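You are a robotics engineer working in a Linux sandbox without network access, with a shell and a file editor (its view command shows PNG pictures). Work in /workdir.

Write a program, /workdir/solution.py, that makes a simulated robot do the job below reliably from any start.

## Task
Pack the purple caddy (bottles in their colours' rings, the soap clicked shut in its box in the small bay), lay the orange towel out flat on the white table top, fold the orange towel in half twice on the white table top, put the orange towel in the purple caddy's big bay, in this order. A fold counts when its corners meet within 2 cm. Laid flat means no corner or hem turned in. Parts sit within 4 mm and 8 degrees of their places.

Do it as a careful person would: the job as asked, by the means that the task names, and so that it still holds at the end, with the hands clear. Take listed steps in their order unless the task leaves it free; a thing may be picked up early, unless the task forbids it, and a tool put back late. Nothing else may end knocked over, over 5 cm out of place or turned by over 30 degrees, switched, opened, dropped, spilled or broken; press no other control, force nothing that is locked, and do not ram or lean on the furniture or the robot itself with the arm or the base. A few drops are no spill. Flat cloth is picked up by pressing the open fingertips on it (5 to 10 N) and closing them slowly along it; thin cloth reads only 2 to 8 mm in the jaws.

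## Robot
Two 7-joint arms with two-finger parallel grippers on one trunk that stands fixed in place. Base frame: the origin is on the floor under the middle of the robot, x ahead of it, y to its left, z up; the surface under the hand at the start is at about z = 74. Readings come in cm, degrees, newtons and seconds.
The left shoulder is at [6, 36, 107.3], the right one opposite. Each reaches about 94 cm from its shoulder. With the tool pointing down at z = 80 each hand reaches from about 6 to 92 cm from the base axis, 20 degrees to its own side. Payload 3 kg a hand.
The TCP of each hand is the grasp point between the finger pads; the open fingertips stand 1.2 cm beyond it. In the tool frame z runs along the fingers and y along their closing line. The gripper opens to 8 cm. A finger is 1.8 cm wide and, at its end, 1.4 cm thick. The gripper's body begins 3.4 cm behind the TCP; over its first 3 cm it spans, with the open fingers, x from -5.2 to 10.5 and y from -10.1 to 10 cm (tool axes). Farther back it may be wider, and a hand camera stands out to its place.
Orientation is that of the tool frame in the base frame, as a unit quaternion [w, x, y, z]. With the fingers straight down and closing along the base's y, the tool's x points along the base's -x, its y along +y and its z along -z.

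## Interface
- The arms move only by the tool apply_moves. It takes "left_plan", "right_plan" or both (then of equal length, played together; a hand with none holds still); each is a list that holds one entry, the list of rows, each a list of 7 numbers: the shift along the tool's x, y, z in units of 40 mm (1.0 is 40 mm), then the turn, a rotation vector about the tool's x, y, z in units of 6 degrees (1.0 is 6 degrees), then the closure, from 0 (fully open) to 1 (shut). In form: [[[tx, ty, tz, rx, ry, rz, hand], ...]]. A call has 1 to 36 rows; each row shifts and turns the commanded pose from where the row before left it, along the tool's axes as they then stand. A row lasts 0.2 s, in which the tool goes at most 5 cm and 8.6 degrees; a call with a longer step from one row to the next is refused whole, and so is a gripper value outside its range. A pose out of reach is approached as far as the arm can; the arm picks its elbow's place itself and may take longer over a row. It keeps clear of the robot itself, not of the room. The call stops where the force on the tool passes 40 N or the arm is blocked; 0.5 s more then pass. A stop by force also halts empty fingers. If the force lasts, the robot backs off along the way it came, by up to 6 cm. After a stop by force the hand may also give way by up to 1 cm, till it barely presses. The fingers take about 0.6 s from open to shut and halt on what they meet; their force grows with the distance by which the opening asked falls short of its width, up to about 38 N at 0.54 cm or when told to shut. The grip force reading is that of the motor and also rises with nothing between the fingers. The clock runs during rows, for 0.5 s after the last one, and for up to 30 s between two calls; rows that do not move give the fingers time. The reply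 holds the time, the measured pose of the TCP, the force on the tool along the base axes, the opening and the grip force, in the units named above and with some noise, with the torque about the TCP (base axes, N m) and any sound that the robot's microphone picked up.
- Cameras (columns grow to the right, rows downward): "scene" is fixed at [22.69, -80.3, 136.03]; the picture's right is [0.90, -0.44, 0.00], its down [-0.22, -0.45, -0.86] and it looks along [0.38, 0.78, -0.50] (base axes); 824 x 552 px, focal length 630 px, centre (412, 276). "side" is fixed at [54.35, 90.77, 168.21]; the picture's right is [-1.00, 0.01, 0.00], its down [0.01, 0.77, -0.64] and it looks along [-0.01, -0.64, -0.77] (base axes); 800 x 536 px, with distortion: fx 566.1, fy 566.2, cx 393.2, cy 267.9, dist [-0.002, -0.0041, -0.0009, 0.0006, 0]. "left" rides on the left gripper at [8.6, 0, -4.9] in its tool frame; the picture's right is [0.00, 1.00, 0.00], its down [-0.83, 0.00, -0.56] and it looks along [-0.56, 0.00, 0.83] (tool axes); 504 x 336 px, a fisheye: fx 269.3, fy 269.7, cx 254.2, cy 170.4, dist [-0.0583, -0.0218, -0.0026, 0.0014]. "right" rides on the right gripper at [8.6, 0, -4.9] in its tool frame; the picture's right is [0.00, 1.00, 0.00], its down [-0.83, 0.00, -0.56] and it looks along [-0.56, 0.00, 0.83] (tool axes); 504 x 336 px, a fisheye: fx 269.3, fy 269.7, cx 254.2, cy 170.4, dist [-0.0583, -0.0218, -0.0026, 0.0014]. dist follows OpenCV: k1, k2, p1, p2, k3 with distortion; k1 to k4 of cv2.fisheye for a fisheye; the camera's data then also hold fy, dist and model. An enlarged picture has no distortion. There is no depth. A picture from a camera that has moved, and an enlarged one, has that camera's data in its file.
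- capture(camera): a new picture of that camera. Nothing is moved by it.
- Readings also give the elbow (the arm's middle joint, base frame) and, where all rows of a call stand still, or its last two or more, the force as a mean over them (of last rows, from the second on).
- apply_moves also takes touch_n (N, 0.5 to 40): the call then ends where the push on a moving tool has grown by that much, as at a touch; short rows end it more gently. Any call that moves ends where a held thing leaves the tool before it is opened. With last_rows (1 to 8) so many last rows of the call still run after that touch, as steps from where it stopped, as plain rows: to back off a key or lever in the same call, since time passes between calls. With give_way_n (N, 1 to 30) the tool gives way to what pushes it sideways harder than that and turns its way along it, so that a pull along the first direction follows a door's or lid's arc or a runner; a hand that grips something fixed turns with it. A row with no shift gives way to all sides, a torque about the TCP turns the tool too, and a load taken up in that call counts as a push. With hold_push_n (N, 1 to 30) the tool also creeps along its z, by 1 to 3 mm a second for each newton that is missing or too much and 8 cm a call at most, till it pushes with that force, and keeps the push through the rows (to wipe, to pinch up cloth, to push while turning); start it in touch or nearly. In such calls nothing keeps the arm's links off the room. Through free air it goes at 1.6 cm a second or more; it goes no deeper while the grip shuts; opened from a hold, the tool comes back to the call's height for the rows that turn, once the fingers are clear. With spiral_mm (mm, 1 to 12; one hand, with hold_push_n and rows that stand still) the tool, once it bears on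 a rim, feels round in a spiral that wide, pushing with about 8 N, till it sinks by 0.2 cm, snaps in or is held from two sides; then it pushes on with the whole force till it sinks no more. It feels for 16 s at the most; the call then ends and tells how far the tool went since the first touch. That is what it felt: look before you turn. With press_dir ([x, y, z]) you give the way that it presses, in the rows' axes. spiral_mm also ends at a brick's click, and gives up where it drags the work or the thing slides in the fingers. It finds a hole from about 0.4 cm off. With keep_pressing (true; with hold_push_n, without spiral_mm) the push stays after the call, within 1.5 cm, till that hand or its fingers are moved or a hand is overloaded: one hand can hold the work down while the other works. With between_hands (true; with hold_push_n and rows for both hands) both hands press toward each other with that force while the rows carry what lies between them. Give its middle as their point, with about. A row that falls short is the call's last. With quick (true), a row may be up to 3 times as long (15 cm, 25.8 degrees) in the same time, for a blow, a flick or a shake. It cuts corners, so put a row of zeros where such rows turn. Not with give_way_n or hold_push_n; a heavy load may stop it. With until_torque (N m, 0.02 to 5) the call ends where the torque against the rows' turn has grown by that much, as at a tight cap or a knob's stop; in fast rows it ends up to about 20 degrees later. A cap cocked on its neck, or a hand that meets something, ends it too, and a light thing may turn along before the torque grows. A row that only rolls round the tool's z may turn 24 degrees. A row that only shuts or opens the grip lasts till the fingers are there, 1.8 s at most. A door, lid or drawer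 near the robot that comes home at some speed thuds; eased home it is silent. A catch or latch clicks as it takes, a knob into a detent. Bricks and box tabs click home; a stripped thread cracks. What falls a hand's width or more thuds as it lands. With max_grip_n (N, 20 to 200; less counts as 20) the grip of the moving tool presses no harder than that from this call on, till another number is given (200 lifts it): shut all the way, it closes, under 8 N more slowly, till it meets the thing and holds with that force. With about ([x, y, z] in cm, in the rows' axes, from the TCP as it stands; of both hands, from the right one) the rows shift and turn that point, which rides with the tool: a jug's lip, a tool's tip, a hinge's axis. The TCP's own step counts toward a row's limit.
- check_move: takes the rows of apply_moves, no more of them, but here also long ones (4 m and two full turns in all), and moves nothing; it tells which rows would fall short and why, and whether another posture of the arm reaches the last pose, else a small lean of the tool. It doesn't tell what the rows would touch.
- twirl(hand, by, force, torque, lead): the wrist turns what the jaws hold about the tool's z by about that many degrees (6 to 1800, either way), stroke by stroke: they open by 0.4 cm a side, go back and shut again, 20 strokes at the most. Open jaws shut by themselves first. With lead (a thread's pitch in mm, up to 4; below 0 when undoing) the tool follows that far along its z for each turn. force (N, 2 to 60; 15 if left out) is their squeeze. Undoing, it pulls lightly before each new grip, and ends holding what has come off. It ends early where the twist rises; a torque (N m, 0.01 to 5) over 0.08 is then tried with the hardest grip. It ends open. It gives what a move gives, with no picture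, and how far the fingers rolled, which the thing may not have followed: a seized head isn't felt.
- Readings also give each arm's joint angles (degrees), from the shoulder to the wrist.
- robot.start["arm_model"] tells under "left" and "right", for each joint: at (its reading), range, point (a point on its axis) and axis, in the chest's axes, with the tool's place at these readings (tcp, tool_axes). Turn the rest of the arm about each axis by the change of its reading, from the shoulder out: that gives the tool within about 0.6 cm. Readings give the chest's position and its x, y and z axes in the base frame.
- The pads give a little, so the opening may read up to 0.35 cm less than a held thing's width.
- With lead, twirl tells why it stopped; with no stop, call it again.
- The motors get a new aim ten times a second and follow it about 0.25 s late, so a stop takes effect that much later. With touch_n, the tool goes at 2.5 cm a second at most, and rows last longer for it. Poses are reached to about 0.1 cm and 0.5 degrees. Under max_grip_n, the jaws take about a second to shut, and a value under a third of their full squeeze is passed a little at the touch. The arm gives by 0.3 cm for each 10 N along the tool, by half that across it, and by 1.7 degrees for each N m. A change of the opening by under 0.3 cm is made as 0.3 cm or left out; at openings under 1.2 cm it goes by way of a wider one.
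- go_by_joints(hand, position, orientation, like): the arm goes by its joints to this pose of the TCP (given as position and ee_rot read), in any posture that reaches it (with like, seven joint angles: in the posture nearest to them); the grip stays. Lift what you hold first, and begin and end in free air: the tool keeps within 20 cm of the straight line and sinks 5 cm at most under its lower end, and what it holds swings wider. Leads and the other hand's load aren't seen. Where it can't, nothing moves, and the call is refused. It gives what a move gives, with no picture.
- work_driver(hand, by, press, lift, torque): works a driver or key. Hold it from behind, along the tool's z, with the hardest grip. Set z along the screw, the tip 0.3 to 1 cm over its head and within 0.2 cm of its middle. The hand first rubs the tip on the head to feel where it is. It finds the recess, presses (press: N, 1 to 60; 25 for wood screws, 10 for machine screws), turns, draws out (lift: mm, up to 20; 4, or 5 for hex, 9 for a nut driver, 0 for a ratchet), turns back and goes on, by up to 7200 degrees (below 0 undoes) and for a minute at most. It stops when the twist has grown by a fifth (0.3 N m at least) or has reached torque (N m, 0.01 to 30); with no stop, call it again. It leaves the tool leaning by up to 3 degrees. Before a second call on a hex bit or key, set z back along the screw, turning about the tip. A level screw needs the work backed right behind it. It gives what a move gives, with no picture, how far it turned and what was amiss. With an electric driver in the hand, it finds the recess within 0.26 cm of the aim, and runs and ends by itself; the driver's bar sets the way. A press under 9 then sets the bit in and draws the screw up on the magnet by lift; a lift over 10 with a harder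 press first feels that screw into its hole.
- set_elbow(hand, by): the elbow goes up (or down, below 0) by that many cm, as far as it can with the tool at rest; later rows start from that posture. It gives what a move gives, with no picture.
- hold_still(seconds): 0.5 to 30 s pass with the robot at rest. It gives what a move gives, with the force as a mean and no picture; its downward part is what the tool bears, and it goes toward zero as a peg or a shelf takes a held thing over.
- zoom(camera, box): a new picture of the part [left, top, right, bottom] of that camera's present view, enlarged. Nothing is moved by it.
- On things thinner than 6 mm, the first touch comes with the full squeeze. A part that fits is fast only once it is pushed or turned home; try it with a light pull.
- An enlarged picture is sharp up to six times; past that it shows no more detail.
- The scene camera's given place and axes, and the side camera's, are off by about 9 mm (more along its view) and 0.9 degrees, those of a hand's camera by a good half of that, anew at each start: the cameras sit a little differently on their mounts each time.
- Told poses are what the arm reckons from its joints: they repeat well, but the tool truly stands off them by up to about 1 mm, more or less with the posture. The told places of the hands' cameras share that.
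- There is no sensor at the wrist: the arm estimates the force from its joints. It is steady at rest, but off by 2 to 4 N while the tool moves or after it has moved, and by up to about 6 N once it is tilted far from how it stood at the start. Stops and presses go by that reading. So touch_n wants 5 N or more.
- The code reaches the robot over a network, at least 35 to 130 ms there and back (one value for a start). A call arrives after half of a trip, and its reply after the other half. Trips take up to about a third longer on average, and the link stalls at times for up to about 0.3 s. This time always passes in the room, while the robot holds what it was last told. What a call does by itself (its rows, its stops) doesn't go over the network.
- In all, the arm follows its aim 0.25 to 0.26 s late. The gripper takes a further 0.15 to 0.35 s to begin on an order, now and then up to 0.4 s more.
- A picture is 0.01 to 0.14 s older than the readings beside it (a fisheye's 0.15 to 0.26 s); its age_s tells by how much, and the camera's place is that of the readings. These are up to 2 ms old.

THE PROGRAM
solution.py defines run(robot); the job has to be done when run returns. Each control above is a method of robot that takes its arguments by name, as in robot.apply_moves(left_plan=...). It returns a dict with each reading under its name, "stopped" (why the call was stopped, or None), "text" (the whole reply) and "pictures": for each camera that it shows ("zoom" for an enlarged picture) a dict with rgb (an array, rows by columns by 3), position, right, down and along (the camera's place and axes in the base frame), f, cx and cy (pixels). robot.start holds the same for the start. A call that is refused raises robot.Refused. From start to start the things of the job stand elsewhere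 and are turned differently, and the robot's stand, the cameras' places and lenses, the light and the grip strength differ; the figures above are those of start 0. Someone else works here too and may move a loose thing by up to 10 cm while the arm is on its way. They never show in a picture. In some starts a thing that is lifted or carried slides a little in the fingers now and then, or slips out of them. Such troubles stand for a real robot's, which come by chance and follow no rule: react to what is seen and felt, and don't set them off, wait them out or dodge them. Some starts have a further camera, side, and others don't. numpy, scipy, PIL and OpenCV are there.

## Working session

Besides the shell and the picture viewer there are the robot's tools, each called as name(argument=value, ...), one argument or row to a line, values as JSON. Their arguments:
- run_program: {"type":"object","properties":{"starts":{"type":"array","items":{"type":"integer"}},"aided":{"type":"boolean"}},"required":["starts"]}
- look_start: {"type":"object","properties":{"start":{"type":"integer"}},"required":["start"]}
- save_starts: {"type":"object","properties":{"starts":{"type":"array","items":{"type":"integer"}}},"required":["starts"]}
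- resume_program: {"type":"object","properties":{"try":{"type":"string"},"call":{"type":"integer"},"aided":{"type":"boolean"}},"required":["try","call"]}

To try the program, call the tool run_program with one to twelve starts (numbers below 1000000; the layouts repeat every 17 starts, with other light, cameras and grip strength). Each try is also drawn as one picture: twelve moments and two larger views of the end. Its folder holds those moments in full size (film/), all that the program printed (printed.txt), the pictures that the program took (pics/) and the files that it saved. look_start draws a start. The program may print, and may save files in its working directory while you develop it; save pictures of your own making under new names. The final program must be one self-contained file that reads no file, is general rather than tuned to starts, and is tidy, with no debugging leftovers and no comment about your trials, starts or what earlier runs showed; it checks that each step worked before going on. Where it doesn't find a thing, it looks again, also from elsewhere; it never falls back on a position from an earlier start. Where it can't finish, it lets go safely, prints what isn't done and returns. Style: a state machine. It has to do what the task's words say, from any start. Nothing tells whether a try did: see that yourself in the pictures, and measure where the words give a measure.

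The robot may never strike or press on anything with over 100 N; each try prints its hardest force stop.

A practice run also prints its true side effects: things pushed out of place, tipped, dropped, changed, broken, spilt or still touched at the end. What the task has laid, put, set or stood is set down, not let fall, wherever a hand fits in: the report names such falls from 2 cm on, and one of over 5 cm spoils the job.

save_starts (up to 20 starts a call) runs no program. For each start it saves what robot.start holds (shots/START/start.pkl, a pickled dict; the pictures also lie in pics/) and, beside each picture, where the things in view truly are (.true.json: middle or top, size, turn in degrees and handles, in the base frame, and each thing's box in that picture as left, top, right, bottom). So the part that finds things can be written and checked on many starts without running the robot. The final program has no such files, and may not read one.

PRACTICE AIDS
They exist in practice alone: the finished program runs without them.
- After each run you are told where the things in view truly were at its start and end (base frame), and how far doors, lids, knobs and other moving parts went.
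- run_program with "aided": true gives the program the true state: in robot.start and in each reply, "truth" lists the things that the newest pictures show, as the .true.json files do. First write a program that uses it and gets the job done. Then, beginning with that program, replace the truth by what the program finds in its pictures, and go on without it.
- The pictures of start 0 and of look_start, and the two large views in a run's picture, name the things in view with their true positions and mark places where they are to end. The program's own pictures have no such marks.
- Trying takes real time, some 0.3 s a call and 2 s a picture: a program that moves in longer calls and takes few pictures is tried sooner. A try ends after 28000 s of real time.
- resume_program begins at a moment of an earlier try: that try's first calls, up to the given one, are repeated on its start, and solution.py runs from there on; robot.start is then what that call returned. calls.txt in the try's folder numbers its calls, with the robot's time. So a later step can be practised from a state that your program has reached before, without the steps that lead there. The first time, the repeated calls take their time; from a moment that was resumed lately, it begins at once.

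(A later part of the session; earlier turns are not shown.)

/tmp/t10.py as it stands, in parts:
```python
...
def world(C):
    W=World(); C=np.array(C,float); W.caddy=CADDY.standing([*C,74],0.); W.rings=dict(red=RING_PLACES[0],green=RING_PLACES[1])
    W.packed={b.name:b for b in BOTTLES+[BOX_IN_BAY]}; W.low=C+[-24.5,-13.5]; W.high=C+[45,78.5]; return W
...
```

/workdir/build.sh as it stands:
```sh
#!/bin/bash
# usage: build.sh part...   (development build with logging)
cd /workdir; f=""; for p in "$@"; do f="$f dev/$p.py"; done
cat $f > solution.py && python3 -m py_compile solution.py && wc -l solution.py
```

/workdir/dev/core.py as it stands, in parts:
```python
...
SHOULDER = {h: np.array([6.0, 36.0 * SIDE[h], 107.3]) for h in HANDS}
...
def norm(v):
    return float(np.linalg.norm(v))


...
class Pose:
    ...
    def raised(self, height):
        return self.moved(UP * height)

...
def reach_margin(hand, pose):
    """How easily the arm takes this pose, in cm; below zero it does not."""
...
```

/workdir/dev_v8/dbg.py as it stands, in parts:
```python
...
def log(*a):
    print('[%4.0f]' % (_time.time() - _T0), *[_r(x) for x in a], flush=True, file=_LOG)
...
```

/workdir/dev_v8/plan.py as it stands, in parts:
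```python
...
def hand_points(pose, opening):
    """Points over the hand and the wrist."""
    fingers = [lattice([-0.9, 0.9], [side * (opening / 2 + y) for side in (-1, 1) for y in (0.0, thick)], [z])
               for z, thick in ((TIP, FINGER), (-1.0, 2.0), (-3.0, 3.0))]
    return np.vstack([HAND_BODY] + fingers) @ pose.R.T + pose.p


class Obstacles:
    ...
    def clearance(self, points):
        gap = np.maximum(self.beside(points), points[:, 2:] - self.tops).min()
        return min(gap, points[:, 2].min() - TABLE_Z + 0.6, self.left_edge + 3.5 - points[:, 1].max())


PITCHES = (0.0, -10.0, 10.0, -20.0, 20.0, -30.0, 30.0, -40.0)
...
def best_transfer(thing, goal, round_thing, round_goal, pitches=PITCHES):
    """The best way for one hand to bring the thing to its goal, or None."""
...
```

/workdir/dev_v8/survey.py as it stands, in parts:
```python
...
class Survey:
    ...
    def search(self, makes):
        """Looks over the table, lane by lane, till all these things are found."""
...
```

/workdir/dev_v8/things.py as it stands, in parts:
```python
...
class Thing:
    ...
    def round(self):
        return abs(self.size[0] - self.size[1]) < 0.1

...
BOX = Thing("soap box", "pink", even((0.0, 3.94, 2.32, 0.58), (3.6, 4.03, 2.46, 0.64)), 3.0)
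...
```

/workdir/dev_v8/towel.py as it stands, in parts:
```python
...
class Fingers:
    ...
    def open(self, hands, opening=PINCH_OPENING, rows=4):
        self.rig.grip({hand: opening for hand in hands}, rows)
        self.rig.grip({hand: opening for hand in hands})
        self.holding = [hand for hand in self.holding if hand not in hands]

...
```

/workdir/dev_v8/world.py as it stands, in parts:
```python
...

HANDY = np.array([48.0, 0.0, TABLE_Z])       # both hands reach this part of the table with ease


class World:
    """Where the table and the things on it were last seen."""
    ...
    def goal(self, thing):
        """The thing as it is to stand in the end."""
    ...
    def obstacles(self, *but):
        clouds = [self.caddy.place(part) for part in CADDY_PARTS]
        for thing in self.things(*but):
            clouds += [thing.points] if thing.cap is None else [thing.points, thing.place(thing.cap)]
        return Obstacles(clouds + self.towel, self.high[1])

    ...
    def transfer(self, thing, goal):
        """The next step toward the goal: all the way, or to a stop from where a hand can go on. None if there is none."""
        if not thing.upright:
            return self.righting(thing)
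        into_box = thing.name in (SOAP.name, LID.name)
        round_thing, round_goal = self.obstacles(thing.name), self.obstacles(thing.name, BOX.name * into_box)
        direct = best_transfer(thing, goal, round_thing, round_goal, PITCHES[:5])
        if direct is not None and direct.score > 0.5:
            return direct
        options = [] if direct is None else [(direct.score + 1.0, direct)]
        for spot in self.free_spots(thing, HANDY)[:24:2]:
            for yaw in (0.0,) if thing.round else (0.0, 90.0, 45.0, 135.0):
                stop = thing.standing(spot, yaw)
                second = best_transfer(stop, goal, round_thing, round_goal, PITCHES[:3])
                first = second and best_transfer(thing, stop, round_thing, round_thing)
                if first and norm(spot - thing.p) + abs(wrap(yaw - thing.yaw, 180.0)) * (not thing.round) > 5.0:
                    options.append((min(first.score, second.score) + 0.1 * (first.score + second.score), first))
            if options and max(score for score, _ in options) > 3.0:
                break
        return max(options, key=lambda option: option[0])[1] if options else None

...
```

```bash
cd /workdir; for s in $(seq 1000 1011); do echo "== $s: $(grep -a ' short \|over the bay\|stowed\|hangs down\|in the bay' runs/128_start$s/log.txt | tail -5 | sed -e 's/^\[[ 0-9]*\] *//' -e 's/ J\[.*//' -e 's/ F\[[^]]*\]//' | tr '\n' '|')"; done; python3 - <<'E'
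import glob,cv2,numpy as np,json
ims=[]
for s in range(1000,1012):
    f=sorted(glob.glob(f'/workdir/runs/128_start{s}/pics/*_right.png'),key=lambda p:int(p.split('/')[-1].split('_')[0]))[-1]
    im=cv2.imread(f)[40:260,140:370]; im=cv2.resize(im,None,fx=1.7,fy=1.7,interpolation=cv2.INTER_CUBIC)
    cv2.putText(im,str(s),(5,20),0,0.7,(0,0,255),2); ims.append(im)
cv2.imwrite('/tmp/m.png',np.vstack([np.hstack(ims[i:i+4]) for i in (0,4,8)]))
E
```

```text
== 1000: short 0.85 aside 0.28|hangs down to 8.2 0.71|over the bay 717.8 r [42.91, -31.76, 105.52] w1.17|in the bay 725.4 r [61.43, -31.83, 77.75] w1.17|stowed [[-12.49, -7.72], [8.32, 7.23]] [20.81, 14.95] 0.24|
== 1001: short 0.69 aside 0.44|hangs down to 10.2 0.71|over the bay 736.2 r [37.83, -42.15, 105.48] w1.17|in the bay 743.7 r [56.41, -42.28, 77.7] w1.17|stowed [[-11.87, -8.24], [8.16, 6.82]] [20.03, 15.06] 0.24|
== 1002: short 0.98 aside 0.43|hangs down to 10.2 0.73|over the bay 1197.5 r [42.98, -37.3, 105.53] w1.3|in the bay 1205.6 r [61.45, -37.28, 77.75] w1.3|stowed [[-12.17, -8.35], [8.03, 6.86]] [20.2, 15.2] 0.24|
== 1003: short 0.91 aside 0.41|hangs down to 11.6 0.75|over the bay 2326.0 r [47.98, -21.91, 105.46] w1.2|in the bay 2333.7 r [66.49, -21.85, 77.68] w1.2|stowed [[-11.02, -7.69], [10.38, 7.11]] [21.4, 14.8] 0.24|
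== 1004: short 0.89 aside 0.53|hangs down to 10.2 0.73|over the bay 1492.7 r [47.8, -42.11, 105.5] w1.2|in the bay 1500.3 r [66.31, -42.06, 77.69] w1.18|stowed [[-11.31, -7.86], [10.12, 7.31]] [21.43, 15.17] 0.23|
== 1005: short 0.92 aside 0.43|hangs down to 10.2 0.74|over the bay 962.3 r [42.85, -36.99, 105.47] w1.33|in the bay 970.0 r [61.34, -36.91, 77.69] w1.33|stowed [[-10.68, -8.4], [10.32, 6.81]] [21.0, 15.21] 0.23|
== 1006: short 1.69 aside 0.48|hangs down to 10.4 0.51|over the bay 982.5 r [63.03, -47.14, 105.3] w1.23|in the bay 990.0 r [81.23, -46.94, 78.2] w1.25|stowed [[-10.48, -9.7], [12.11, 7.08]] [22.59, 16.79] 0.24|
== 1007: short 1.27 aside 0.33|hangs down to 10.4 0.71|over the bay 861.9 r [47.69, -42.06, 105.53] w1.25|in the bay 869.5 r [66.18, -42.09, 77.71] w1.22|stowed [[-10.73, -8.3], [10.27, 6.71]] [21.0, 15.01] 0.23|
== 1008: short 0.91 aside 0.36|hangs down to 9.6 0.73|over the bay 1629.4 r [47.89, -42.14, 105.48] w1.25|in the bay 1637.1 r [66.36, -42.17, 77.67] w1.25|stowed [[-11.79, -8.87], [10.21, 6.75]] [22.0, 15.62] 0.23|
== 1009: short 0.73 aside 0.37|hangs down to 10.4 0.65|over the bay 793.6 r [58.04, -31.78, 105.51] w1.3|in the bay 801.5 r [76.53, -31.82, 78.13] w1.3|stowed [[-11.54, -8.04], [10.04, 7.4]] [21.59, 15.44] 0.24|
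== 1010: short 0.89 aside 0.31|hangs down to 10.8 0.72|over the bay 969.4 r [52.84, -27.04, 105.5] w1.33|in the bay 976.9 r [71.3, -27.08, 77.7] w1.33|stowed [[-11.43, -7.99], [7.87, 6.85]] [19.3, 14.83] 0.24|
== 1011: short 0.89 aside 0.22|hangs down to 10.6 0.73|over the bay 876.9 r [52.74, -36.89, 105.51] w1.27|in the bay 884.5 r [71.04, -36.74, 78.41] w1.27|stowed [[-11.47, -8.04], [9.53, 7.09]] [21.0, 15.13] 0.24|
```

View /tmp/m.png

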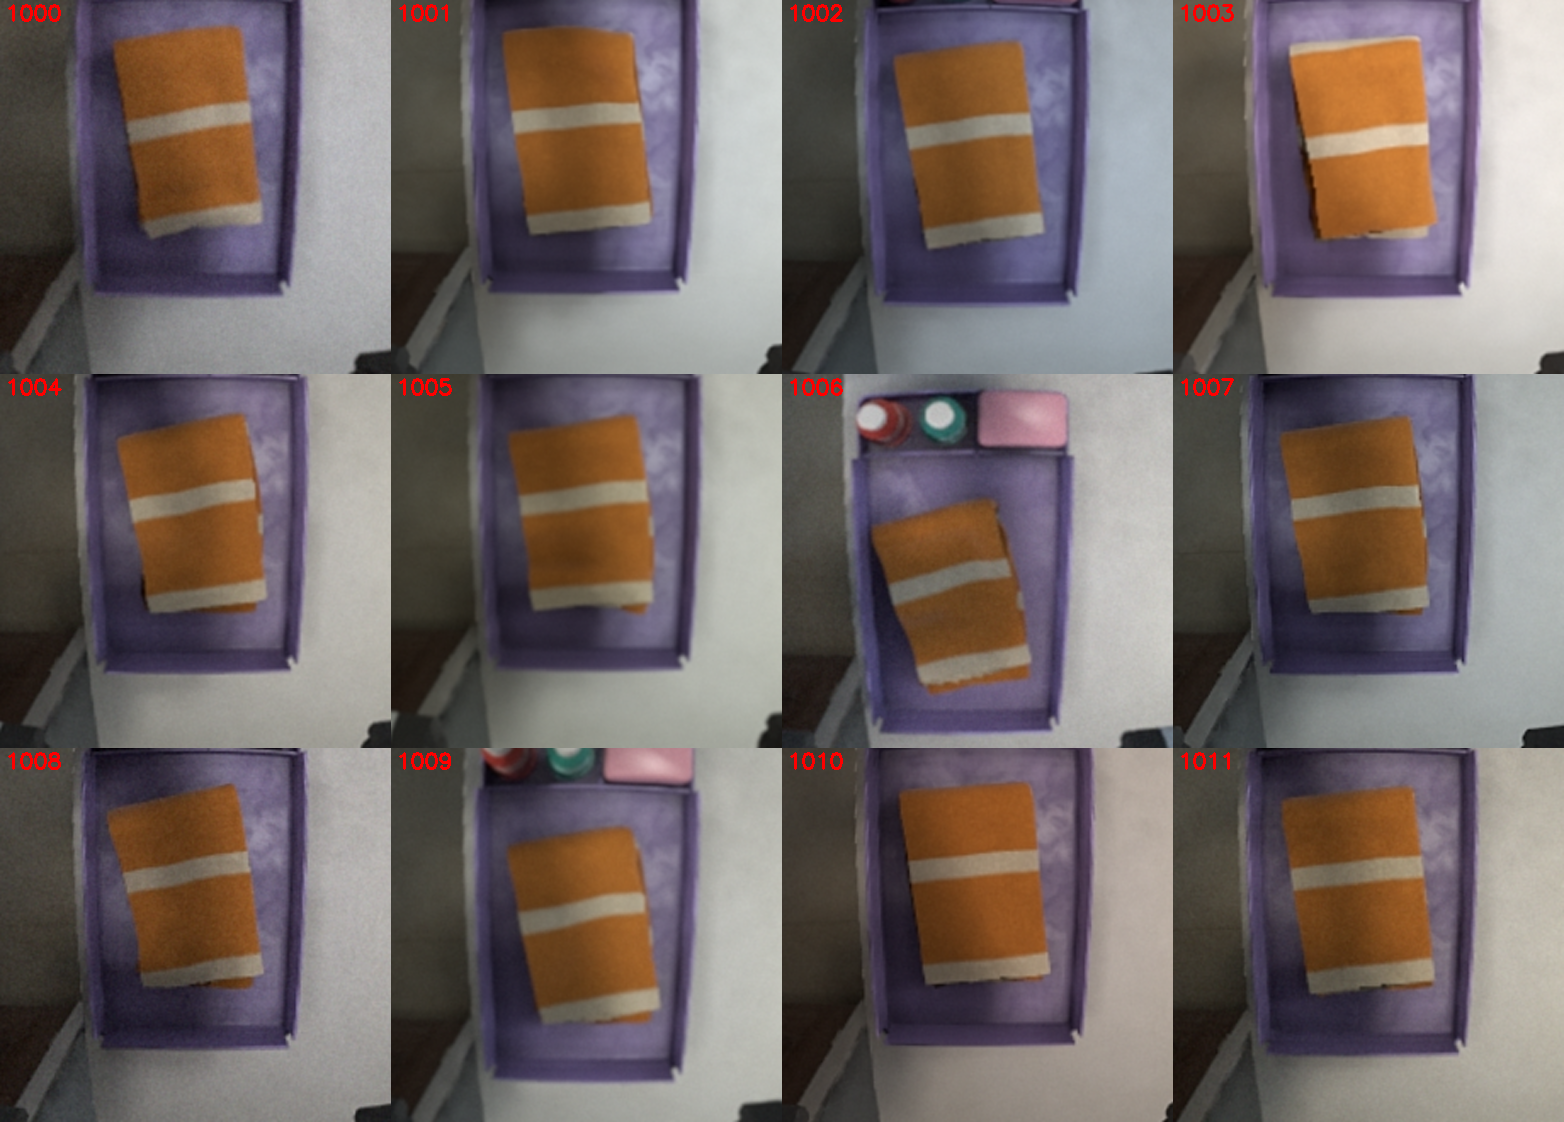

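```bash
cd /workdir; cat endsp.py; ls -lt /tmp/*.txt | head; f=$(ls -t /tmp/*.txt | head -1); cat $f | cut -c1-200; python3 endsp.py $f; python3 stw.py 127 | cut -c1-230; grep -c . runs/127_start107/log.txt
```

```text
import numpy as np,sys,re
T="""1000 [[66.0, -35.2, 76.0], [66.6, -34.2, 77.7], [65.5, -34.7, 74.8], [66.3, -34.2, 75.3]]
1001 [[62.4, -46.1, 75.8], [62.0, -46.0, 76.6], [61.3, -45.1, 74.8], [62.6, -45.3, 75.1]]
1002 [[67.0, -40.7, 76.0], [67.0, -40.5, 77.0], [67.0, -40.7, 74.8], [67.7, -40.7, 75.3]]
1003 [[72.9, -26.0, 75.3], [72.3, -25.5, 74.8], [71.9, -25.0, 76.6], [72.2, -25.8, 76.0]]
1004 [[71.7, -45.3, 76.2], [71.9, -45.6, 75.6], [71.9, -46.1, 75.0], [70.3, -46.6, 74.8]]
1005 [[65.7, -40.9, 78.8], [65.7, -41.0, 79.5], [63.8, -40.3, 75.5], [65.5, -40.7, 77.1]]
1006 [[88.0, -50.2, 76.0], [87.1, -50.4, 76.7], [90.0, -49.7, 74.8], [88.4, -50.7, 75.4]]
1007 [[71.2, -46.0, 75.7], [71.7, -45.8, 76.3], [70.1, -46.3, 74.8], [71.0, -46.3, 75.1]]
1008 [[71.4, -45.8, 76.7], [71.4, -45.7, 75.6], [70.9, -46.0, 75.3], [70.1, -46.9, 75.0]]
1009 [[82.2, -34.3, 75.7], [82.0, -34.6, 76.6], [81.2, -35.8, 74.8], [82.3, -35.2, 75.1]]
1010 [[77.0, -30.2, 76.0], [76.7, -30.9, 76.9], [77.1, -31.2, 74.8], [77.6, -30.1, 75.4]]
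1011 [[76.5, -40.2, 77.4], [76.1, -40.5, 78.3], [77.5, -40.2, 74.8], [77.4, -39.8, 75.4]]"""
if len(sys.argv)>1: T=open(sys.argv[1]).read().strip()
for l in T.splitlines():
    s,c=l.split(' ',1); c=np.array(eval(c)); o=c[np.argsort(c[:,2])]
    d=lambda i,j,n=2:np.linalg.norm((o[i]-o[j])[:n])
    print(s,'flat %.2f'%max(d(i,j) for i in range(4) for j in range(i)),'3D %.2f'%max(d(i,j,3) for i in range(4) for j in range(i)),' pairs 12 %.1f 34 %.1f 23 %.1f 14 %.1f'%(d(0,1),d(2,3),d(1,2),d(0,3)),np.round(o[1:]-o[0],1).tolist())
-rw-r--r-- 1 agent agent 1976 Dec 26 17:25 /tmp/log.txt
-rw-r--r-- 1 agent agent  222 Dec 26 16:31 /tmp/l.txt
[   0] pressed [47.5         2.29948936 75.55162413] 0.0 r [np.float64(47.5), np.float64(2.299489363285469), np.float64(75.55162413372605)] F[0.0, 0.0, 0.0] w8.0 J[7, -1, 5, 123, 0, 58, 11]  None
[   0] pinched 0.0 r [np.float64(47.5), np.float64(5.164992967242439), np.float64(75.6433713244689)] F[0.0, 0.0, 0.0] w1.155 J[7, -1, 5, 123, 0, 58, 11]  None
[   0] hanging 0.0 r [np.float64(47.5), np.float64(21.16499296724244), np.float64(105.5)] F[0.0, 0.0, 0.0] w1.155 J[7, -1, 5, 123, 0, 58, 11]  None
[   0] over the bay 0.0 r [np.float64(48.142426286938274), np.float64(-26.938076918106628), np.float64(105.5)] F[0.0, 0.0, 0.0] w1.155 J[7, -1, 5, 123, 0, 58, 11]  None
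[   0] over the bay 0.0 r [np.float64(46.5), np.float64(25.736861612582068), np.float64(105.5)] F[0.0, 0.0, 0.0] w1.155 J[7, -1, 5, 123, 0, 58, 11]  None
[   0] in the bay 0.0 r [np.float64(46.5), np.float64(7.236861612582068), np.float64(77.0)] F[0.0, 0.0, 0.0] w1.155 J[7, -1, 5, 123, 0, 58, 11]  None
[   0] top layer 1.8 0.0 r [np.float64(45.474873734152915), np.float64(1.7117353467349838), np.float64(77.4)] F[0.0, 0.0, 0.0] w0.4 J[7, -1, 5, 123, 0, 58, 11]  None
[   0] pressed [47.5         2.29948936 75.55162413] 0.0 r [np.float64(47.5), np.float64(2.2994893632854745), np.float64(75.55162413372605)] F[0.0, 0.0, 0.0] w8.0 J[7, -1, 5, 123, 0, 58, 11]  None
[   0] pinched 0.0 r [np.float64(47.5), np.float64(5.164992967242444), np.float64(75.6433713244689)] F[0.0, 0.0, 0.0] w1.25 J[7, -1, 5, 123, 0, 58, 11]  None
[   0] hanging 0.0 r [np.float64(47.5), np.float64(21.164992967242444), np.float64(105.5)] F[0.0, 0.0, 0.0] w1.25 J[7, -1, 5, 123, 0, 58, 11]  None
[   0] over the bay 0.0 r [np.float64(48.142426286938274), np.float64(-26.938076918106624), np.float64(105.5)] F[0.0, 0.0, 0.0] w1.25 J[7, -1, 5, 123, 0, 58, 11]  None
[   0] in the bay 0.0 r [np.float64(66.6424262867321), np.float64(-26.938164259261764), np.float64(77.5)] F[0.0, 0.0, 0.0] w1.25 J[7, -1, 5, 123, 0, 58, 11]  None
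254Traceback (most recent call last):
  File "/workdir/endsp.py", line 16, in <module>
    s,c=l.split(' ',1); c=np.array(eval(c)); o=c[np.argsort(c[:,2])]
                                   ~~~~^^^
  File "<string>", line 1
    0] pressed [47.5         2.29948936 75.55162413] 0.0 r [np.float64(47.5), np.float64(2.299489363285469), np.float64(75.55162413372605)] F[0.0, 0.0, 0.0] w8.0 J[7, -1, 5, 123, 0, 58, 11]  None
     ^
SyntaxError: unmatched ']'
```

```bash
cd /workdir; python3 endsp.py; grep -a "NOW\|TRUE stowed\|over the bay\|pinched.* r " runs/127_start107/log.txt | tail -8 | cut -c1-200
```

```text
1000 flat 1.21 3D 3.14  pairs 12 0.9 34 1.2 23 1.0 14 1.2 [[0.8, 0.5, 0.5], [0.5, -0.5, 1.2], [1.1, 0.5, 2.9]]
1001 flat 1.49 3D 2.13  pairs 12 1.3 34 0.4 23 0.8 14 1.1 [[1.3, -0.2, 0.3], [1.1, -1.0, 1.0], [0.7, -0.9, 1.8]]
1002 flat 0.73 3D 2.21  pairs 12 0.7 34 0.2 23 0.7 14 0.2 [[0.7, 0.0, 0.5], [0.0, 0.0, 1.2], [0.0, 0.2, 2.2]]
1003 flat 1.41 3D 1.92  pairs 12 0.8 34 0.9 23 0.7 14 0.6 [[0.6, -0.5, 0.5], [-0.1, -0.3, 1.2], [-0.4, 0.5, 1.8]]
1004 flat 1.91 3D 2.37  pairs 12 1.7 34 0.4 23 0.5 14 1.9 [[1.6, 0.5, 0.2], [1.6, 1.0, 0.8], [1.4, 1.3, 1.4]]
1005 flat 2.02 3D 4.48  pairs 12 1.7 34 0.1 23 0.3 14 2.0 [[1.7, -0.4, 1.6], [1.9, -0.6, 3.3], [1.9, -0.7, 4.0]]
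1006 flat 2.98 3D 3.54  pairs 12 1.9 34 0.9 23 0.6 14 3.0 [[-1.6, -1.0, 0.6], [-2.0, -0.5, 1.2], [-2.9, -0.7, 1.9]]
1007 flat 1.68 3D 2.25  pairs 12 0.9 34 0.5 23 0.4 14 1.7 [[0.9, 0.0, 0.3], [1.1, 0.3, 0.9], [1.6, 0.5, 1.5]]
1008 flat 1.77 3D 2.41  pairs 12 1.2 34 0.1 23 0.6 14 1.7 [[0.8, 0.9, 0.3], [1.3, 1.2, 0.6], [1.3, 1.1, 1.7]]
1009 flat 1.80 3D 2.31  pairs 12 1.3 34 0.4 23 0.9 14 1.4 [[1.1, 0.6, 0.3], [1.0, 1.5, 0.9], [0.8, 1.2, 1.8]]
1010 flat 1.21 3D 2.16  pairs 12 1.2 34 0.8 23 0.6 14 0.5 [[0.5, 1.1, 0.6], [-0.1, 1.0, 1.2], [-0.4, 0.3, 2.1]]
1011 flat 1.48 3D 3.78  pairs 12 0.4 34 0.5 23 1.0 14 1.4 [[-0.1, 0.4, 0.6], [-1.0, 0.0, 2.6], [-1.4, -0.3, 3.5]]
[1502]    NOW over [[45.4, -6.6, 76.6], [44.7, -6.2, 77.6], [42.8, -16.2, 75.2], [43.8, -16.3, 74.5]] 79.6
[1514]    NOW swept [[43.9, -14.3, 76.1], [43.5, -16.0, 75.5], [42.8, -16.2, 74.9], [43.8, -16.3, 74.4]] 77.8
[1559]    NOW before [[43.9, -14.2, 76.0], [43.5, -15.9, 75.7], [42.8, -16.2, 75.2], [43.8, -16.2, 74.5]] 77.8
[1569] pinched 1039.7 r [46.36, -12.54, 76.02] F[2.3, -4.0, 10.5] w1.12 J[-22, 38, 44, 146, 16, -2, 0] heard: snap None
[1636]    NOW before [[44.5, -10.3, 76.7], [44.5, -11.8, 76.7], [43.4, -12.3, 75.1], [44.1, -11.9, 74.6]] 77.8
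[1646] pinched 1093.8 r [48.22, -8.2, 76.24] F[2.2, -3.4, 16.4] w1.33 J[-12, 38, 40, 139, 20, 3, -3] heard: snap None
[1714]    NOW before [[44.4, -14.6, 77.1], [44.1, -13.8, 75.5], [41.4, -14.0, 75.2], [40.6, -16.8, 74.9]] 78.2
[1724] pinched 1147.5 r [45.38, -11.97, 76.34] F[-0.1, -3.3, 9.3] w1.14 J[-15, 34, 42, 145, 28, 2, -12] heard: snap None
```

```bash
cd /workdir; cat > dev/x_soap3.py <<'E'

_transfer = World.transfer
def _steep(self, thing, goal):
    plan = _transfer(self, thing, goal)
    if thing.name == BOX.name and plan is not None and plan.goal is goal and reach_margin(plan.hand, plan.put) < 1.6:
        o = self.obstacles(thing.name)
        for p in (10., 20., 25., 30., -10., -20., -25., -30.):
            t = best_transfer(thing, goal, o, o, (p,))
            log('pitch', p, t and (t.hand, t.score, t.put.yaw, t.put.lean, reach_margin(t.hand, t.put), reach_margin(t.hand, t.put.raised(7.5)), o.clearance(hand_points(t.put, 6.8))))
        plan = best_transfer(thing, goal, o, o, (30., -30.)) or plan
    return plan
World.transfer = _steep
E
echo '[{"world":"128_start1001"}]' > variants.json; ./build.sh core view things plan world hands survey packing cloth towel dbg job x_setup x_soap x_soap3
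```

```text
2634 solution.py
```

resume_program(
  try="128_start1001",
  call=106,
  aided=true,
)

```text
start 1001: the program ran to its end; ended at 303 s after 72 calls; force stops 0; side effects: none; picture: runs/132_start1001/film.png
truly, at the start (base frame, cm): soap box middle [51.2, 28.7, 75.8], turned -12.0 degrees; soap bar middle [67.0, 23.4, 75.7], turned 162.0 degrees; shampoo bottle middle [27.6, 28.4, 79.5], turned 68.0 degrees; rinse bottle middle [29.6, 18.4, 79.5], turned -133.0 degrees; soap box lid middle [57.6, 16.2, 75.3], turned -97.0 degrees; orange towel middle [46.7, -7.2, 76.3], its own corners [[46.5, 5.0, 75.7], [47.6, -6.4, 74.3], [49.7, -22.5, 75.0], [46.2, 2.1, 77.8]], 25% lying open; white table top top [58.5, -7.5, 74.0], turned -90.0 degrees; purple caddy's big bay top [51.4, -40.0, 74.5], turned -90.0 degrees; bath caddy middle [48.0, -40.0, 76.9], turned -90.0 degrees; floor fan vanes middle [58.8, 61.9, 99.0], turned to 0.0 degrees (shut 0.0, open 180.0)
truly, at the end (base frame, cm): soap box middle [31.6, -33.7, 76.3], turned -90.0 degrees; soap bar middle [31.8, -33.6, 77.4], turned 91.0 degrees; shampoo bottle middle [31.7, -42.0, 80.0], turned 84.0 degrees; rinse bottle middle [31.6, -48.1, 80.0], turned -149.0 degrees; soap box lid middle [31.6, -33.8, 79.0], turned -90.0 degrees; orange towel middle [46.7, -7.2, 76.3], its own corners [[46.5, 5.0, 75.7], [47.6, -6.4, 74.3], [49.7, -22.5, 75.0], [46.2, 2.1, 77.8]], 25% lying open; white table top top [58.5, -7.5, 74.0], turned -90.0 degrees; purple caddy's big bay top [51.4, -40.0, 74.5], turned -90.0 degrees; bath caddy middle [48.0, -40.0, 76.9], turned -90.0 degrees; floor fan vanes middle [58.8, 61.9, 99.0], turned to 0.0 degrees (shut 0.0, open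 180.0)
truly, parts that move: floor fan vanes turns from 0 (shut) to 180 (open) degrees: 0 at the start, 0 to 0 on the way, 0 at the end
```

```bash
cd /workdir; cut -c1-230 runs/132_start1001/log.txt | tail -32
```

```text
[  32]    follow soap box whole 1.0 misfit 0.05 moved [-0.07, 0.05, 0.0]
[  34] pressed 234.8 l [52.29, 29.58, 81.02] F[0.4, 0.9, 3.9] w0.94 J[-22, 20, 26, 142, -23, 22, 12] heard: snap stopped in row 12 (left hand): the force on the tool changed by as much as was asked; the 
[  36] SOAP click 235.8 [-0.12, 0.08, 1.1] box [52.3, 29.6, 75.8] -12.0 0
[  38] take soap box left score 5.37 [52.22, 29.59, 78.5] -12.58 [0.0, 0.0] -> [53.52, 12.45, 78.5] -90.0 [0.0, 0.0]
[  42]    follow soap box whole 1.0 misfit 0.06 moved [0.04, -0.03, 0.0]
[  42]    error soap box before the grip [-0.04, -0.03, 0.0] yaw -0.63 true tilt 0 at [52.3, 29.6, 75.8]
[  45] gripped 248.8 l [52.28, 29.64, 78.56] F[0.4, -1.2, -0.1] w5.66 J[-19, 24, 22, 141, -29, 19, 16] heard: snap None
[  46] SOAP grasp 248.8 [-0.22, 0.06, 1.1] box [52.4, 29.7, 75.8] -12.0 0
[  46]    carry 15 height 1.71
[  51] SOAP carry 252.5 [-0.2, 0.1, 1.1] box [53.5, 12.4, 77.5] -89.0 0
[  54] lowered 256.4 l [53.59, 12.54, 78.57] F[0.2, -1.2, 1.1] w5.66 J[-15, 35, 37, 127, -44, 30, -34] heard: snap stopped in row 8 (left hand): the force on the tool changed by as much as was asked; the c
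[  55] SOAP lower 256.4 [-0.2, 0.0, 1.1] box [53.7, 12.5, 75.8] -89.0 0
[  57] SOAP release 258.8 [-0.2, 0.0, 1.1] box [53.7, 12.5, 75.8] -89.0 0
[  57] pitch 10.0 ['right', 1.3, -90.25, [-0.04, -10.0], 1.68, 1.16, 0.52]
[  57] pitch 20.0 ['left', -0.63, -90.25, [-0.09, -20.0], 0.12, 0.12, 0.42]
[  57] pitch 25.0 ['left', -0.6, -90.25, [-0.11, -25.0], 0.4, 0.4, 0.39]
[  57] pitch 30.0 ['left', -0.57, -90.25, [-0.13, -30.0], 0.67, 0.67, 0.37]
[  57] pitch -10.0 ['right', 0.28, -90.25, [0.04, 10.0], 1.52, 0.95, 0.26]
[  57] pitch -20.0 None
[  57] pitch -25.0 ['right', 0.59, 89.75, [-0.11, -25.0], 2.26, 1.74, 0.35]
[  57] pitch -30.0 ['right', 0.39, 89.75, [-0.13, -30.0], 2.55, 2.01, 0.37]
[  57] take soap box right score 0.39 [53.59, 12.54, 78.57] 90.1 [0.31, -30.08] -> [31.62, -33.8, 79.0] 89.75 [-0.13, -30.0]
[  66]    follow soap box whole 0.6 misfit 0.02 moved [-0.14, -0.07, 0.0]
[  66]    error soap box before the grip [-0.24, -0.03, 0.07] yaw -0.53 true tilt 0 at [53.7, 12.5, 75.8]
[  70] gripped 281.9 r [53.44, 12.42, 78.59] F[-1.0, 0.5, 1.0] w5.66 J[26, 70, 44, 63, -57, 92, -18] heard: snap None
[  71] SOAP grasp 281.9 [-0.2, 0.2, 1.1] box [53.5, 12.5, 75.8] -89.0 0
[  71]    carry 32 height 7.54
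[  82] SOAP carry 291.9 [-0.1, 0.2, 1.1] box [31.6, -33.6, 83.3] -90.0 0
[  89] lowered 299.4 r [31.64, -33.9, 79.08] F[-1.3, 1.6, 0.2] w5.66 J[32, 4, -19, 168, -65, 31, -14] heard: snap stopped in row 26 (right hand): the force on the tool changed by as much as was asked; the
[  90] SOAP lower 299.4 [-0.1, 0.1, 1.1] box [31.7, -33.7, 76.3] -90.0 0
[  90]    stays high by 0.08
[  93] SOAP release 302.6 [-0.1, 0.2, 1.1] box [31.6, -33.7, 76.3] -90.0 0
```

```bash
cd /workdir; python3 - <<'E'
s=open('dev/world.py').read()
s=s.replace('''        if direct is not None and direct.score > 0.5:
            return direct
''','''        if direct is not None and direct.score > 0.5:
            if thing.name != BOX.name or norm((goal.p - SHOULDER[direct.hand])[:2]) > TIGHT_FOLD:
                return direct
            steep = best_transfer(thing, goal, round_thing, round_goal, PITCHES[5:7]) or direct
            return max(direct, steep, key=lambda option: reach_margin(option.hand, option.put.raised(7.0)))
''').replace('''both hands reach this part of the table with ease
''','''both hands reach this part of the table with ease
TIGHT_FOLD = 29.0             # this near its shoulder an upright hand swings the elbow round, which shakes the soap aside
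''')
open('dev/world.py','w').write(s)
E
python3 - <<'E'
import glob,re,numpy as np
sp=lambda c:max(np.linalg.norm(a[:2]-b[:2]) for a in c for b in c)
for d in sorted(glob.glob('/workdir/runs/12[678]_start*')):
    L=[l[7:].strip() for l in open(d+'/log.txt')]
    for i,l in enumerate(L):
        if l.startswith('short'):
            t=[x for x in L[i-2:i] if x.startswith('TRUE')]
            o=None
            if t:
                c=np.array(eval(re.search(r'(\[\[.*\]\])',t[-1])[1])); o=c[np.argsort(c[:,2])]
            nxt=[x for x in L[i:] if x.startswith('cloth')][:1]
            sides=re.search(r'sides (\[.*?\])',nxt[0])[1] if nxt else ''
            print(d[14:],l, '' if o is None else ('%.2f'%sp(o), np.round(o[1:,:2]-o[0,:2],1).tolist()),sides)
E
```

```text
126_start100 short 2.92 aside 0.36 ('2.42', [[-0.1, -0.2], [0.5, 0.1], [0.2, 2.2]]) [13.83, 23.08, 13.7, 21.38]
126_start106 short 0.89 aside 0.27 ('1.20', [[-0.3, -0.6], [-0.2, -0.3], [0.5, 0.3]]) [13.78, 22.81, 13.64, 23.2]
126_start108 short 2.09 aside 0.4 ('2.00', [[-0.3, 0.2], [0.1, 1.0], [-0.1, 2.0]]) [13.59, 21.6, 14.2, 21.88]
126_start109 short 0.87 aside 0.21 ('1.41', [[-0.7, -0.3], [-1.0, -0.1], [-1.0, 1.0]]) [14.04, 23.21, 13.69, 23.13]
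126_start110 short 0.89 aside 0.28 ('1.03', [[-0.4, -0.2], [-0.8, -0.1], [-0.9, 0.5]]) [14.21, 23.4, 14.0, 23.2]
126_start111 short 0.89 aside 0.29 ('0.95', [[-0.1, 0.0], [-0.3, 0.2], [-0.3, 0.9]]) [14.21, 23.41, 14.0, 23.2]
126_start112 short 0.9 aside 0.21 ('1.10', [[-0.1, -0.1], [-0.8, -0.3], [-0.7, 0.8]]) [14.25, 23.38, 13.73, 23.21]
126_start113 short 1.18 aside 0.44 ('1.25', [[0.0, -0.1], [-0.5, 0.2], [-0.6, 1.0]]) [14.2, 23.4, 14.0, 23.4]
126_start114 short 0.7 aside 0.2 ('0.85', [[-0.2, -0.3], [-0.4, -0.1], [-0.5, 0.5]]) [14.0, 23.0, 14.01, 23.2]
126_start115 short 0.62 aside 0.41 ('1.39', [[-0.3, 0.2], [-0.2, 0.5], [0.9, 0.9]]) [13.6, 22.81, 13.8, 23.21]
126_start116 short 1.58 aside 0.33 ('1.50', [[-0.3, 0.1], [-0.3, 0.4], [0.0, 1.5]]) [13.8, 21.83, 14.07, 22.3]
127_start107 short 2.1 aside 0.6 ('2.20', [[-1.0, 0.1], [-0.3, 0.3], [0.1, 2.0]]) [13.8, 22.2, 13.8, 22.0]
127_start111 short 0.92 aside 0.42 ('1.06', [[-0.7, -0.3], [-0.5, -0.2], [0.0, 0.5]]) [13.81, 23.2, 13.81, 23.2]
127_start112 short 0.32 aside 0.18 ('1.14', [[-0.3, 0.1], [-0.2, 0.3], [0.4, 1.0]]) [13.65, 23.02, 13.64, 23.0]
127_start117 short 1.07 aside 0.6 ('1.32', [[-0.7, -0.4], [-1.3, 0.2], [-0.3, 0.7]]) [14.0, 23.4, 13.8, 23.4]
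127_start118 short 1.69 aside 0.37 ('1.48', [[-0.3, 0.1], [0.0, 0.7], [0.4, 1.4]]) [13.4, 23.0, 14.0, 23.21]
127_start119 short 0.81 aside 0.52 ('1.46', [[0.4, -1.4], [-0.6, -0.8], [0.4, -0.5]]) [14.09, 24.02, 13.46, 23.6]
127_start120 short 0.91 aside 0.4 ('1.63', [[-0.1, -0.2], [-0.2, 0.7], [-0.4, 1.4]]) [14.27, 22.82, 13.89, 22.75]
127_start121 short 0.88 aside 0.39 ('1.17', [[-0.1, -0.1], [-0.4, 0.2], [-0.5, 1.0]]) [14.02, 23.0, 13.98, 23.16]
127_start122 short 1.14 aside 0.29 ('1.34', [[-0.3, 0.0], [-0.7, 0.4], [-0.6, 1.2]]) [14.21, 23.18, 14.0, 23.0]
127_start123 short 0.46 aside 0.24 ('1.34', [[0.1, -0.1], [-0.2, 0.2], [0.7, 1.1]]) [13.6, 22.7, 13.8, 23.0]
127_start125 short 0.92 aside 0.45 ('0.81', [[-0.3, -0.1], [-0.7, 0.0], [-0.3, 0.7]]) [14.0, 23.4, 14.0, 23.2]
127_start126 short 1.3 aside 0.2 ('1.48', [[-0.9, -0.6], [-1.1, 0.2], [-1.3, 0.7]]) [14.03, 23.49, 13.87, 23.38]
128_start1000 short 0.85 aside 0.28  [13.64, 22.94, 13.68, 23.23]
128_start1001 short 0.69 aside 0.44  [14.2, 23.58, 13.88, 23.47]
128_start1002 short 2.51 aside 0.4  [13.81, 23.2, 13.6, 23.8]
128_start1002 short 0.98 aside 0.43  [13.83, 23.4, 13.66, 23.21]
128_start1003 short -0.6 aside 0.86  [14.36, 23.22, 14.18, 22.13]
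128_start1003 short 2.49 aside 0.4  [13.99, 24.43, 13.84, 23.61]
128_start1003 short 0.37 aside 0.45  [13.83, 23.4, 13.62, 23.2]
128_start1003 short 0.91 aside 0.41  [14.0, 24.23, 13.61, 23.4]
128_start1004 short 0.71 aside 0.39  [14.05, 23.0, 13.93, 23.42]
128_start1004 short 0.89 aside 0.53  [13.84, 23.28, 14.0, 23.48]
128_start1005 short 0.92 aside 0.43  [14.21, 23.4, 13.81, 23.2]
128_start1006 short 1.69 aside 0.48  [13.39, 20.03, 14.0, 20.4]
128_start1007 short 1.27 aside 0.33  [13.64, 21.81, 14.02, 22.8]
128_start1008 short 0.91 aside 0.36  [13.88, 23.2, 13.93, 23.27]
128_start1009 short 0.73 aside 0.37  [14.0, 22.8, 14.01, 23.2]
128_start1010 short 0.89 aside 0.31  [14.03, 23.22, 13.95, 23.22]
128_start1011 short 0.89 aside 0.22  [14.0, 23.2, 13.81, 23.4]
```

```bash
cd /workdir; for s in $(seq 1000 1011); do echo "$s: $(grep -a '  cloth ' runs/128_start$s/log.txt | tail -1 | sed -e 's/^\[[ 0-9]*\] *//' -e 's/TRUE.*//') steps $(grep -c STATE runs/128_start$s/log.txt) setbacks $(grep -c SETBACK runs/128_start$s/log.txt)"; done; for s in 106 108 109 110 111 112 113 114 115 116; do echo "$s: $(grep -a '  cloth ' runs/126_start$s/log.txt | tail -1 | sed -e 's/^\[[ 0-9]*\] *//' -e 's/corners.*//')"; done
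```

```text
1000: cloth 33 share 0.24 whole True sides [22.04, 13.45, 22.14, 13.63] gaps [0.41, 0.53, 0.19, 0.57] corners [[45.08, -38.05], [66.91, -34.96], [65.15, -21.63], [43.21, -24.55]]  steps 25 setbacks 1
1001: cloth 30 share 0.24 whole True sides [22.96, 13.98, 22.17, 13.74] gaps [0.37, 0.55, 0.55, 1.14] corners [[39.71, -48.85], [62.53, -46.31], [60.97, -32.42], [38.97, -35.13]]  steps 22 setbacks 0
1002: cloth 57 share 0.24 whole True sides [22.12, 13.46, 21.97, 13.75] gaps [0.37, 0.36, 0.17, 0.52] corners [[45.55, -44.1], [67.41, -40.68], [65.29, -27.39], [43.55, -30.5]]  steps 37 setbacks 1
1003: cloth 130 share 0.24 whole True sides [22.02, 13.4, 21.62, 13.89] gaps [1.08, 0.29, 0.92, 0.4] corners [[50.52, -28.28], [72.38, -25.65], [71.41, -12.29], [49.89, -14.4]]  steps 76 setbacks 4
1004: cloth 72 share 0.23 whole True sides [20.82, 13.71, 21.9, 14.12] gaps [0.44, 0.91, 1.02, 0.46] corners [[51.72, -48.41], [72.32, -45.4], [71.11, -31.74], [49.38, -34.48]]  steps 49 setbacks 2
1005: cloth 48 share 0.23 whole True sides [20.45, 14.05, 21.5, 13.9] gaps [0.16, 0.33, 0.63, 0.47] corners [[46.91, -43.62], [67.23, -41.35], [66.46, -27.32], [45.11, -29.84]]  steps 30 setbacks 1
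1006: cloth 39 share 0.24 whole True sides [21.61, 13.73, 21.94, 14.36] gaps [0.36, 0.82, 0.92, 0.83] corners [[68.5, -55.46], [89.35, -49.79], [86.26, -36.41], [64.93, -41.54]]  steps 29 setbacks 1
1007: cloth 46 share 0.23 whole True sides [20.72, 13.72, 21.75, 14.07] gaps [0.21, 0.67, 0.58, 0.46] corners [[51.57, -48.89], [72.12, -46.24], [71.52, -32.53], [49.91, -34.92]]  steps 29 setbacks 0
1008: cloth 87 share 0.23 whole True sides [20.92, 13.56, 22.4, 13.96] gaps [0.24, 0.73, 1.05, 0.3] corners [[51.77, -49.45], [72.33, -45.61], [71.12, -32.1], [49.03, -35.76]]  steps 53 setbacks 2
1009: cloth 33 share 0.24 whole True sides [20.84, 14.15, 22.22, 13.99] gaps [0.51, 0.69, 0.99, 0.88] corners [[61.56, -38.36], [82.17, -35.26], [81.44, -21.13], [59.49, -24.52]]  steps 25 setbacks 0
1010: cloth 35 share 0.24 whole True sides [21.51, 13.81, 21.63, 14.04] gaps [0.24, 0.62, 0.35, 0.66] corners [[55.64, -33.55], [77.01, -31.1], [75.85, -17.34], [54.33, -19.57]]  steps 32 setbacks 3
1011: cloth 36 share 0.24 whole True sides [21.25, 13.94, 21.99, 13.85] gaps [0.39, 0.77, 0.65, 0.43] corners [[55.9, -43.44], [76.96, -40.59], [75.93, -26.69], [54.15, -29.7]]  steps 26 setbacks 1
106: cloth 35 share 0.23 whole True sides [20.62, 13.47, 22.56, 13.7] gaps [0.5, 0.69, 1.65, 0.61] 
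108: cloth 55 share 0.24 whole True sides [20.75, 13.93, 21.73, 14.8] gaps [0.53, 0.58, 1.09, 0.65] 
109: cloth 50 share 0.25 whole True sides [22.8, 13.8, 22.8, 13.6] gaps [0.58, 0.71, 0.32, 0.76] 
110: cloth 58 share 0.24 whole True sides [22.03, 13.73, 21.77, 14.05] gaps [0.12, 0.43, 0.34, 0.51] 
111: cloth 30 share 0.25 whole True sides [22.8, 14.4, 22.6, 14.0] gaps [0.58, 0.58, 0.32, 0.71] 
112: cloth 30 share 0.24 whole True sides [19.9, 14.4, 21.51, 14.2] gaps [0.59, 0.33, 0.52, 0.94] 
113: cloth 47 share 0.24 whole True sides [22.45, 14.14, 21.96, 13.87] gaps [0.29, 0.57, 0.44, 0.91] 
114: cloth 30 share 0.24 whole True sides [21.24, 14.3, 22.25, 14.0] gaps [0.39, 1.73, 0.18, 0.56] 
115: cloth 32 share 0.24 whole True sides [22.62, 13.36, 22.17, 13.81] gaps [0.27, 0.45, 0.52, 1.23] 
116: cloth 42 share 0.23 whole True sides [20.68, 13.33, 21.63, 13.92] gaps [0.22, 0.74, 0.68, 0.41] 
```

```bash
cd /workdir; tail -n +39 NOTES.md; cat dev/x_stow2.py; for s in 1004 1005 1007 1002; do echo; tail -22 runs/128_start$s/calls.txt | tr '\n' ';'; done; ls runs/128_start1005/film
```

```text
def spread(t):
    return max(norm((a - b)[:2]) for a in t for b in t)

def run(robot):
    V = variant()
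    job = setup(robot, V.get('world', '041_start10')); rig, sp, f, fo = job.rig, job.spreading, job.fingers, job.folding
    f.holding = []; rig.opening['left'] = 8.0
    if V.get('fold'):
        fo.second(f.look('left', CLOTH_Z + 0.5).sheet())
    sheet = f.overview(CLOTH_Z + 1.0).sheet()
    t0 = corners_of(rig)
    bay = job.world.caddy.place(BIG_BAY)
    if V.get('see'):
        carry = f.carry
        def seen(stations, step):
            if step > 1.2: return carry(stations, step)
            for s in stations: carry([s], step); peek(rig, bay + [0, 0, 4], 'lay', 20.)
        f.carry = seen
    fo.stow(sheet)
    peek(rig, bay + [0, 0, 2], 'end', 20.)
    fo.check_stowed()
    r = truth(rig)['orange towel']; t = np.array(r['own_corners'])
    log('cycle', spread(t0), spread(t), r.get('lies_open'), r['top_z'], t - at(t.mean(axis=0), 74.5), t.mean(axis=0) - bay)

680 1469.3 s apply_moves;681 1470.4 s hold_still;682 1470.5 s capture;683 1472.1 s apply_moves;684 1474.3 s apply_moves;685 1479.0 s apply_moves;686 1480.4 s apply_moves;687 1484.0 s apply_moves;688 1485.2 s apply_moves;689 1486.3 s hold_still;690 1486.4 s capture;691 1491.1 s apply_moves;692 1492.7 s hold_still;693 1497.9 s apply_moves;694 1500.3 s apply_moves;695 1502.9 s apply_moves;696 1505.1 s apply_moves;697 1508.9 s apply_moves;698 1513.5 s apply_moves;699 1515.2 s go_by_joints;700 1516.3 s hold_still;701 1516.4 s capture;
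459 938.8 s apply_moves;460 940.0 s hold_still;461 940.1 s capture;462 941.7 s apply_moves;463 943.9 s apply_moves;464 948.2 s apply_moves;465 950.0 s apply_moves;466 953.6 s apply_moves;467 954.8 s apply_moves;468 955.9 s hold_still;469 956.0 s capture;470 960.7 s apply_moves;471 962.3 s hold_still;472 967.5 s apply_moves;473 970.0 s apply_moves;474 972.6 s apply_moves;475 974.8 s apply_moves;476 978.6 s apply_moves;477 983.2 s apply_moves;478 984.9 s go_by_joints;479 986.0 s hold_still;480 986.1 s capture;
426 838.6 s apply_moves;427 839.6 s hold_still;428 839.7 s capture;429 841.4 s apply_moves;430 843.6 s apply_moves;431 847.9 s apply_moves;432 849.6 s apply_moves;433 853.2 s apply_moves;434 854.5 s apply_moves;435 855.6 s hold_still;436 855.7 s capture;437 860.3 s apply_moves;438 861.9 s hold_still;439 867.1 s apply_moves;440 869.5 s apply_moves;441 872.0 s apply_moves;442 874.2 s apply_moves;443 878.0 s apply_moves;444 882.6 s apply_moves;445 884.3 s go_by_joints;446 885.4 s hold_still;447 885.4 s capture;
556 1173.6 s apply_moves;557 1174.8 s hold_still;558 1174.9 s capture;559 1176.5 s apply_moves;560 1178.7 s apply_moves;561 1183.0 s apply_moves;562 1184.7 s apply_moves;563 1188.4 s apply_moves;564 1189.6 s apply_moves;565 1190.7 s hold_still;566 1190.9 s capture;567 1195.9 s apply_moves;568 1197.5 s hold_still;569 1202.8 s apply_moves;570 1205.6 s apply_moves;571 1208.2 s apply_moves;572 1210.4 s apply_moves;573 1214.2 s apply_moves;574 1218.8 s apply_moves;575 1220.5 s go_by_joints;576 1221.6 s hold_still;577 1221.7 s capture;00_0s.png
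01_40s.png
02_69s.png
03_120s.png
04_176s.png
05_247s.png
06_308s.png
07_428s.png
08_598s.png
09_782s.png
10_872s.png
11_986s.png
```

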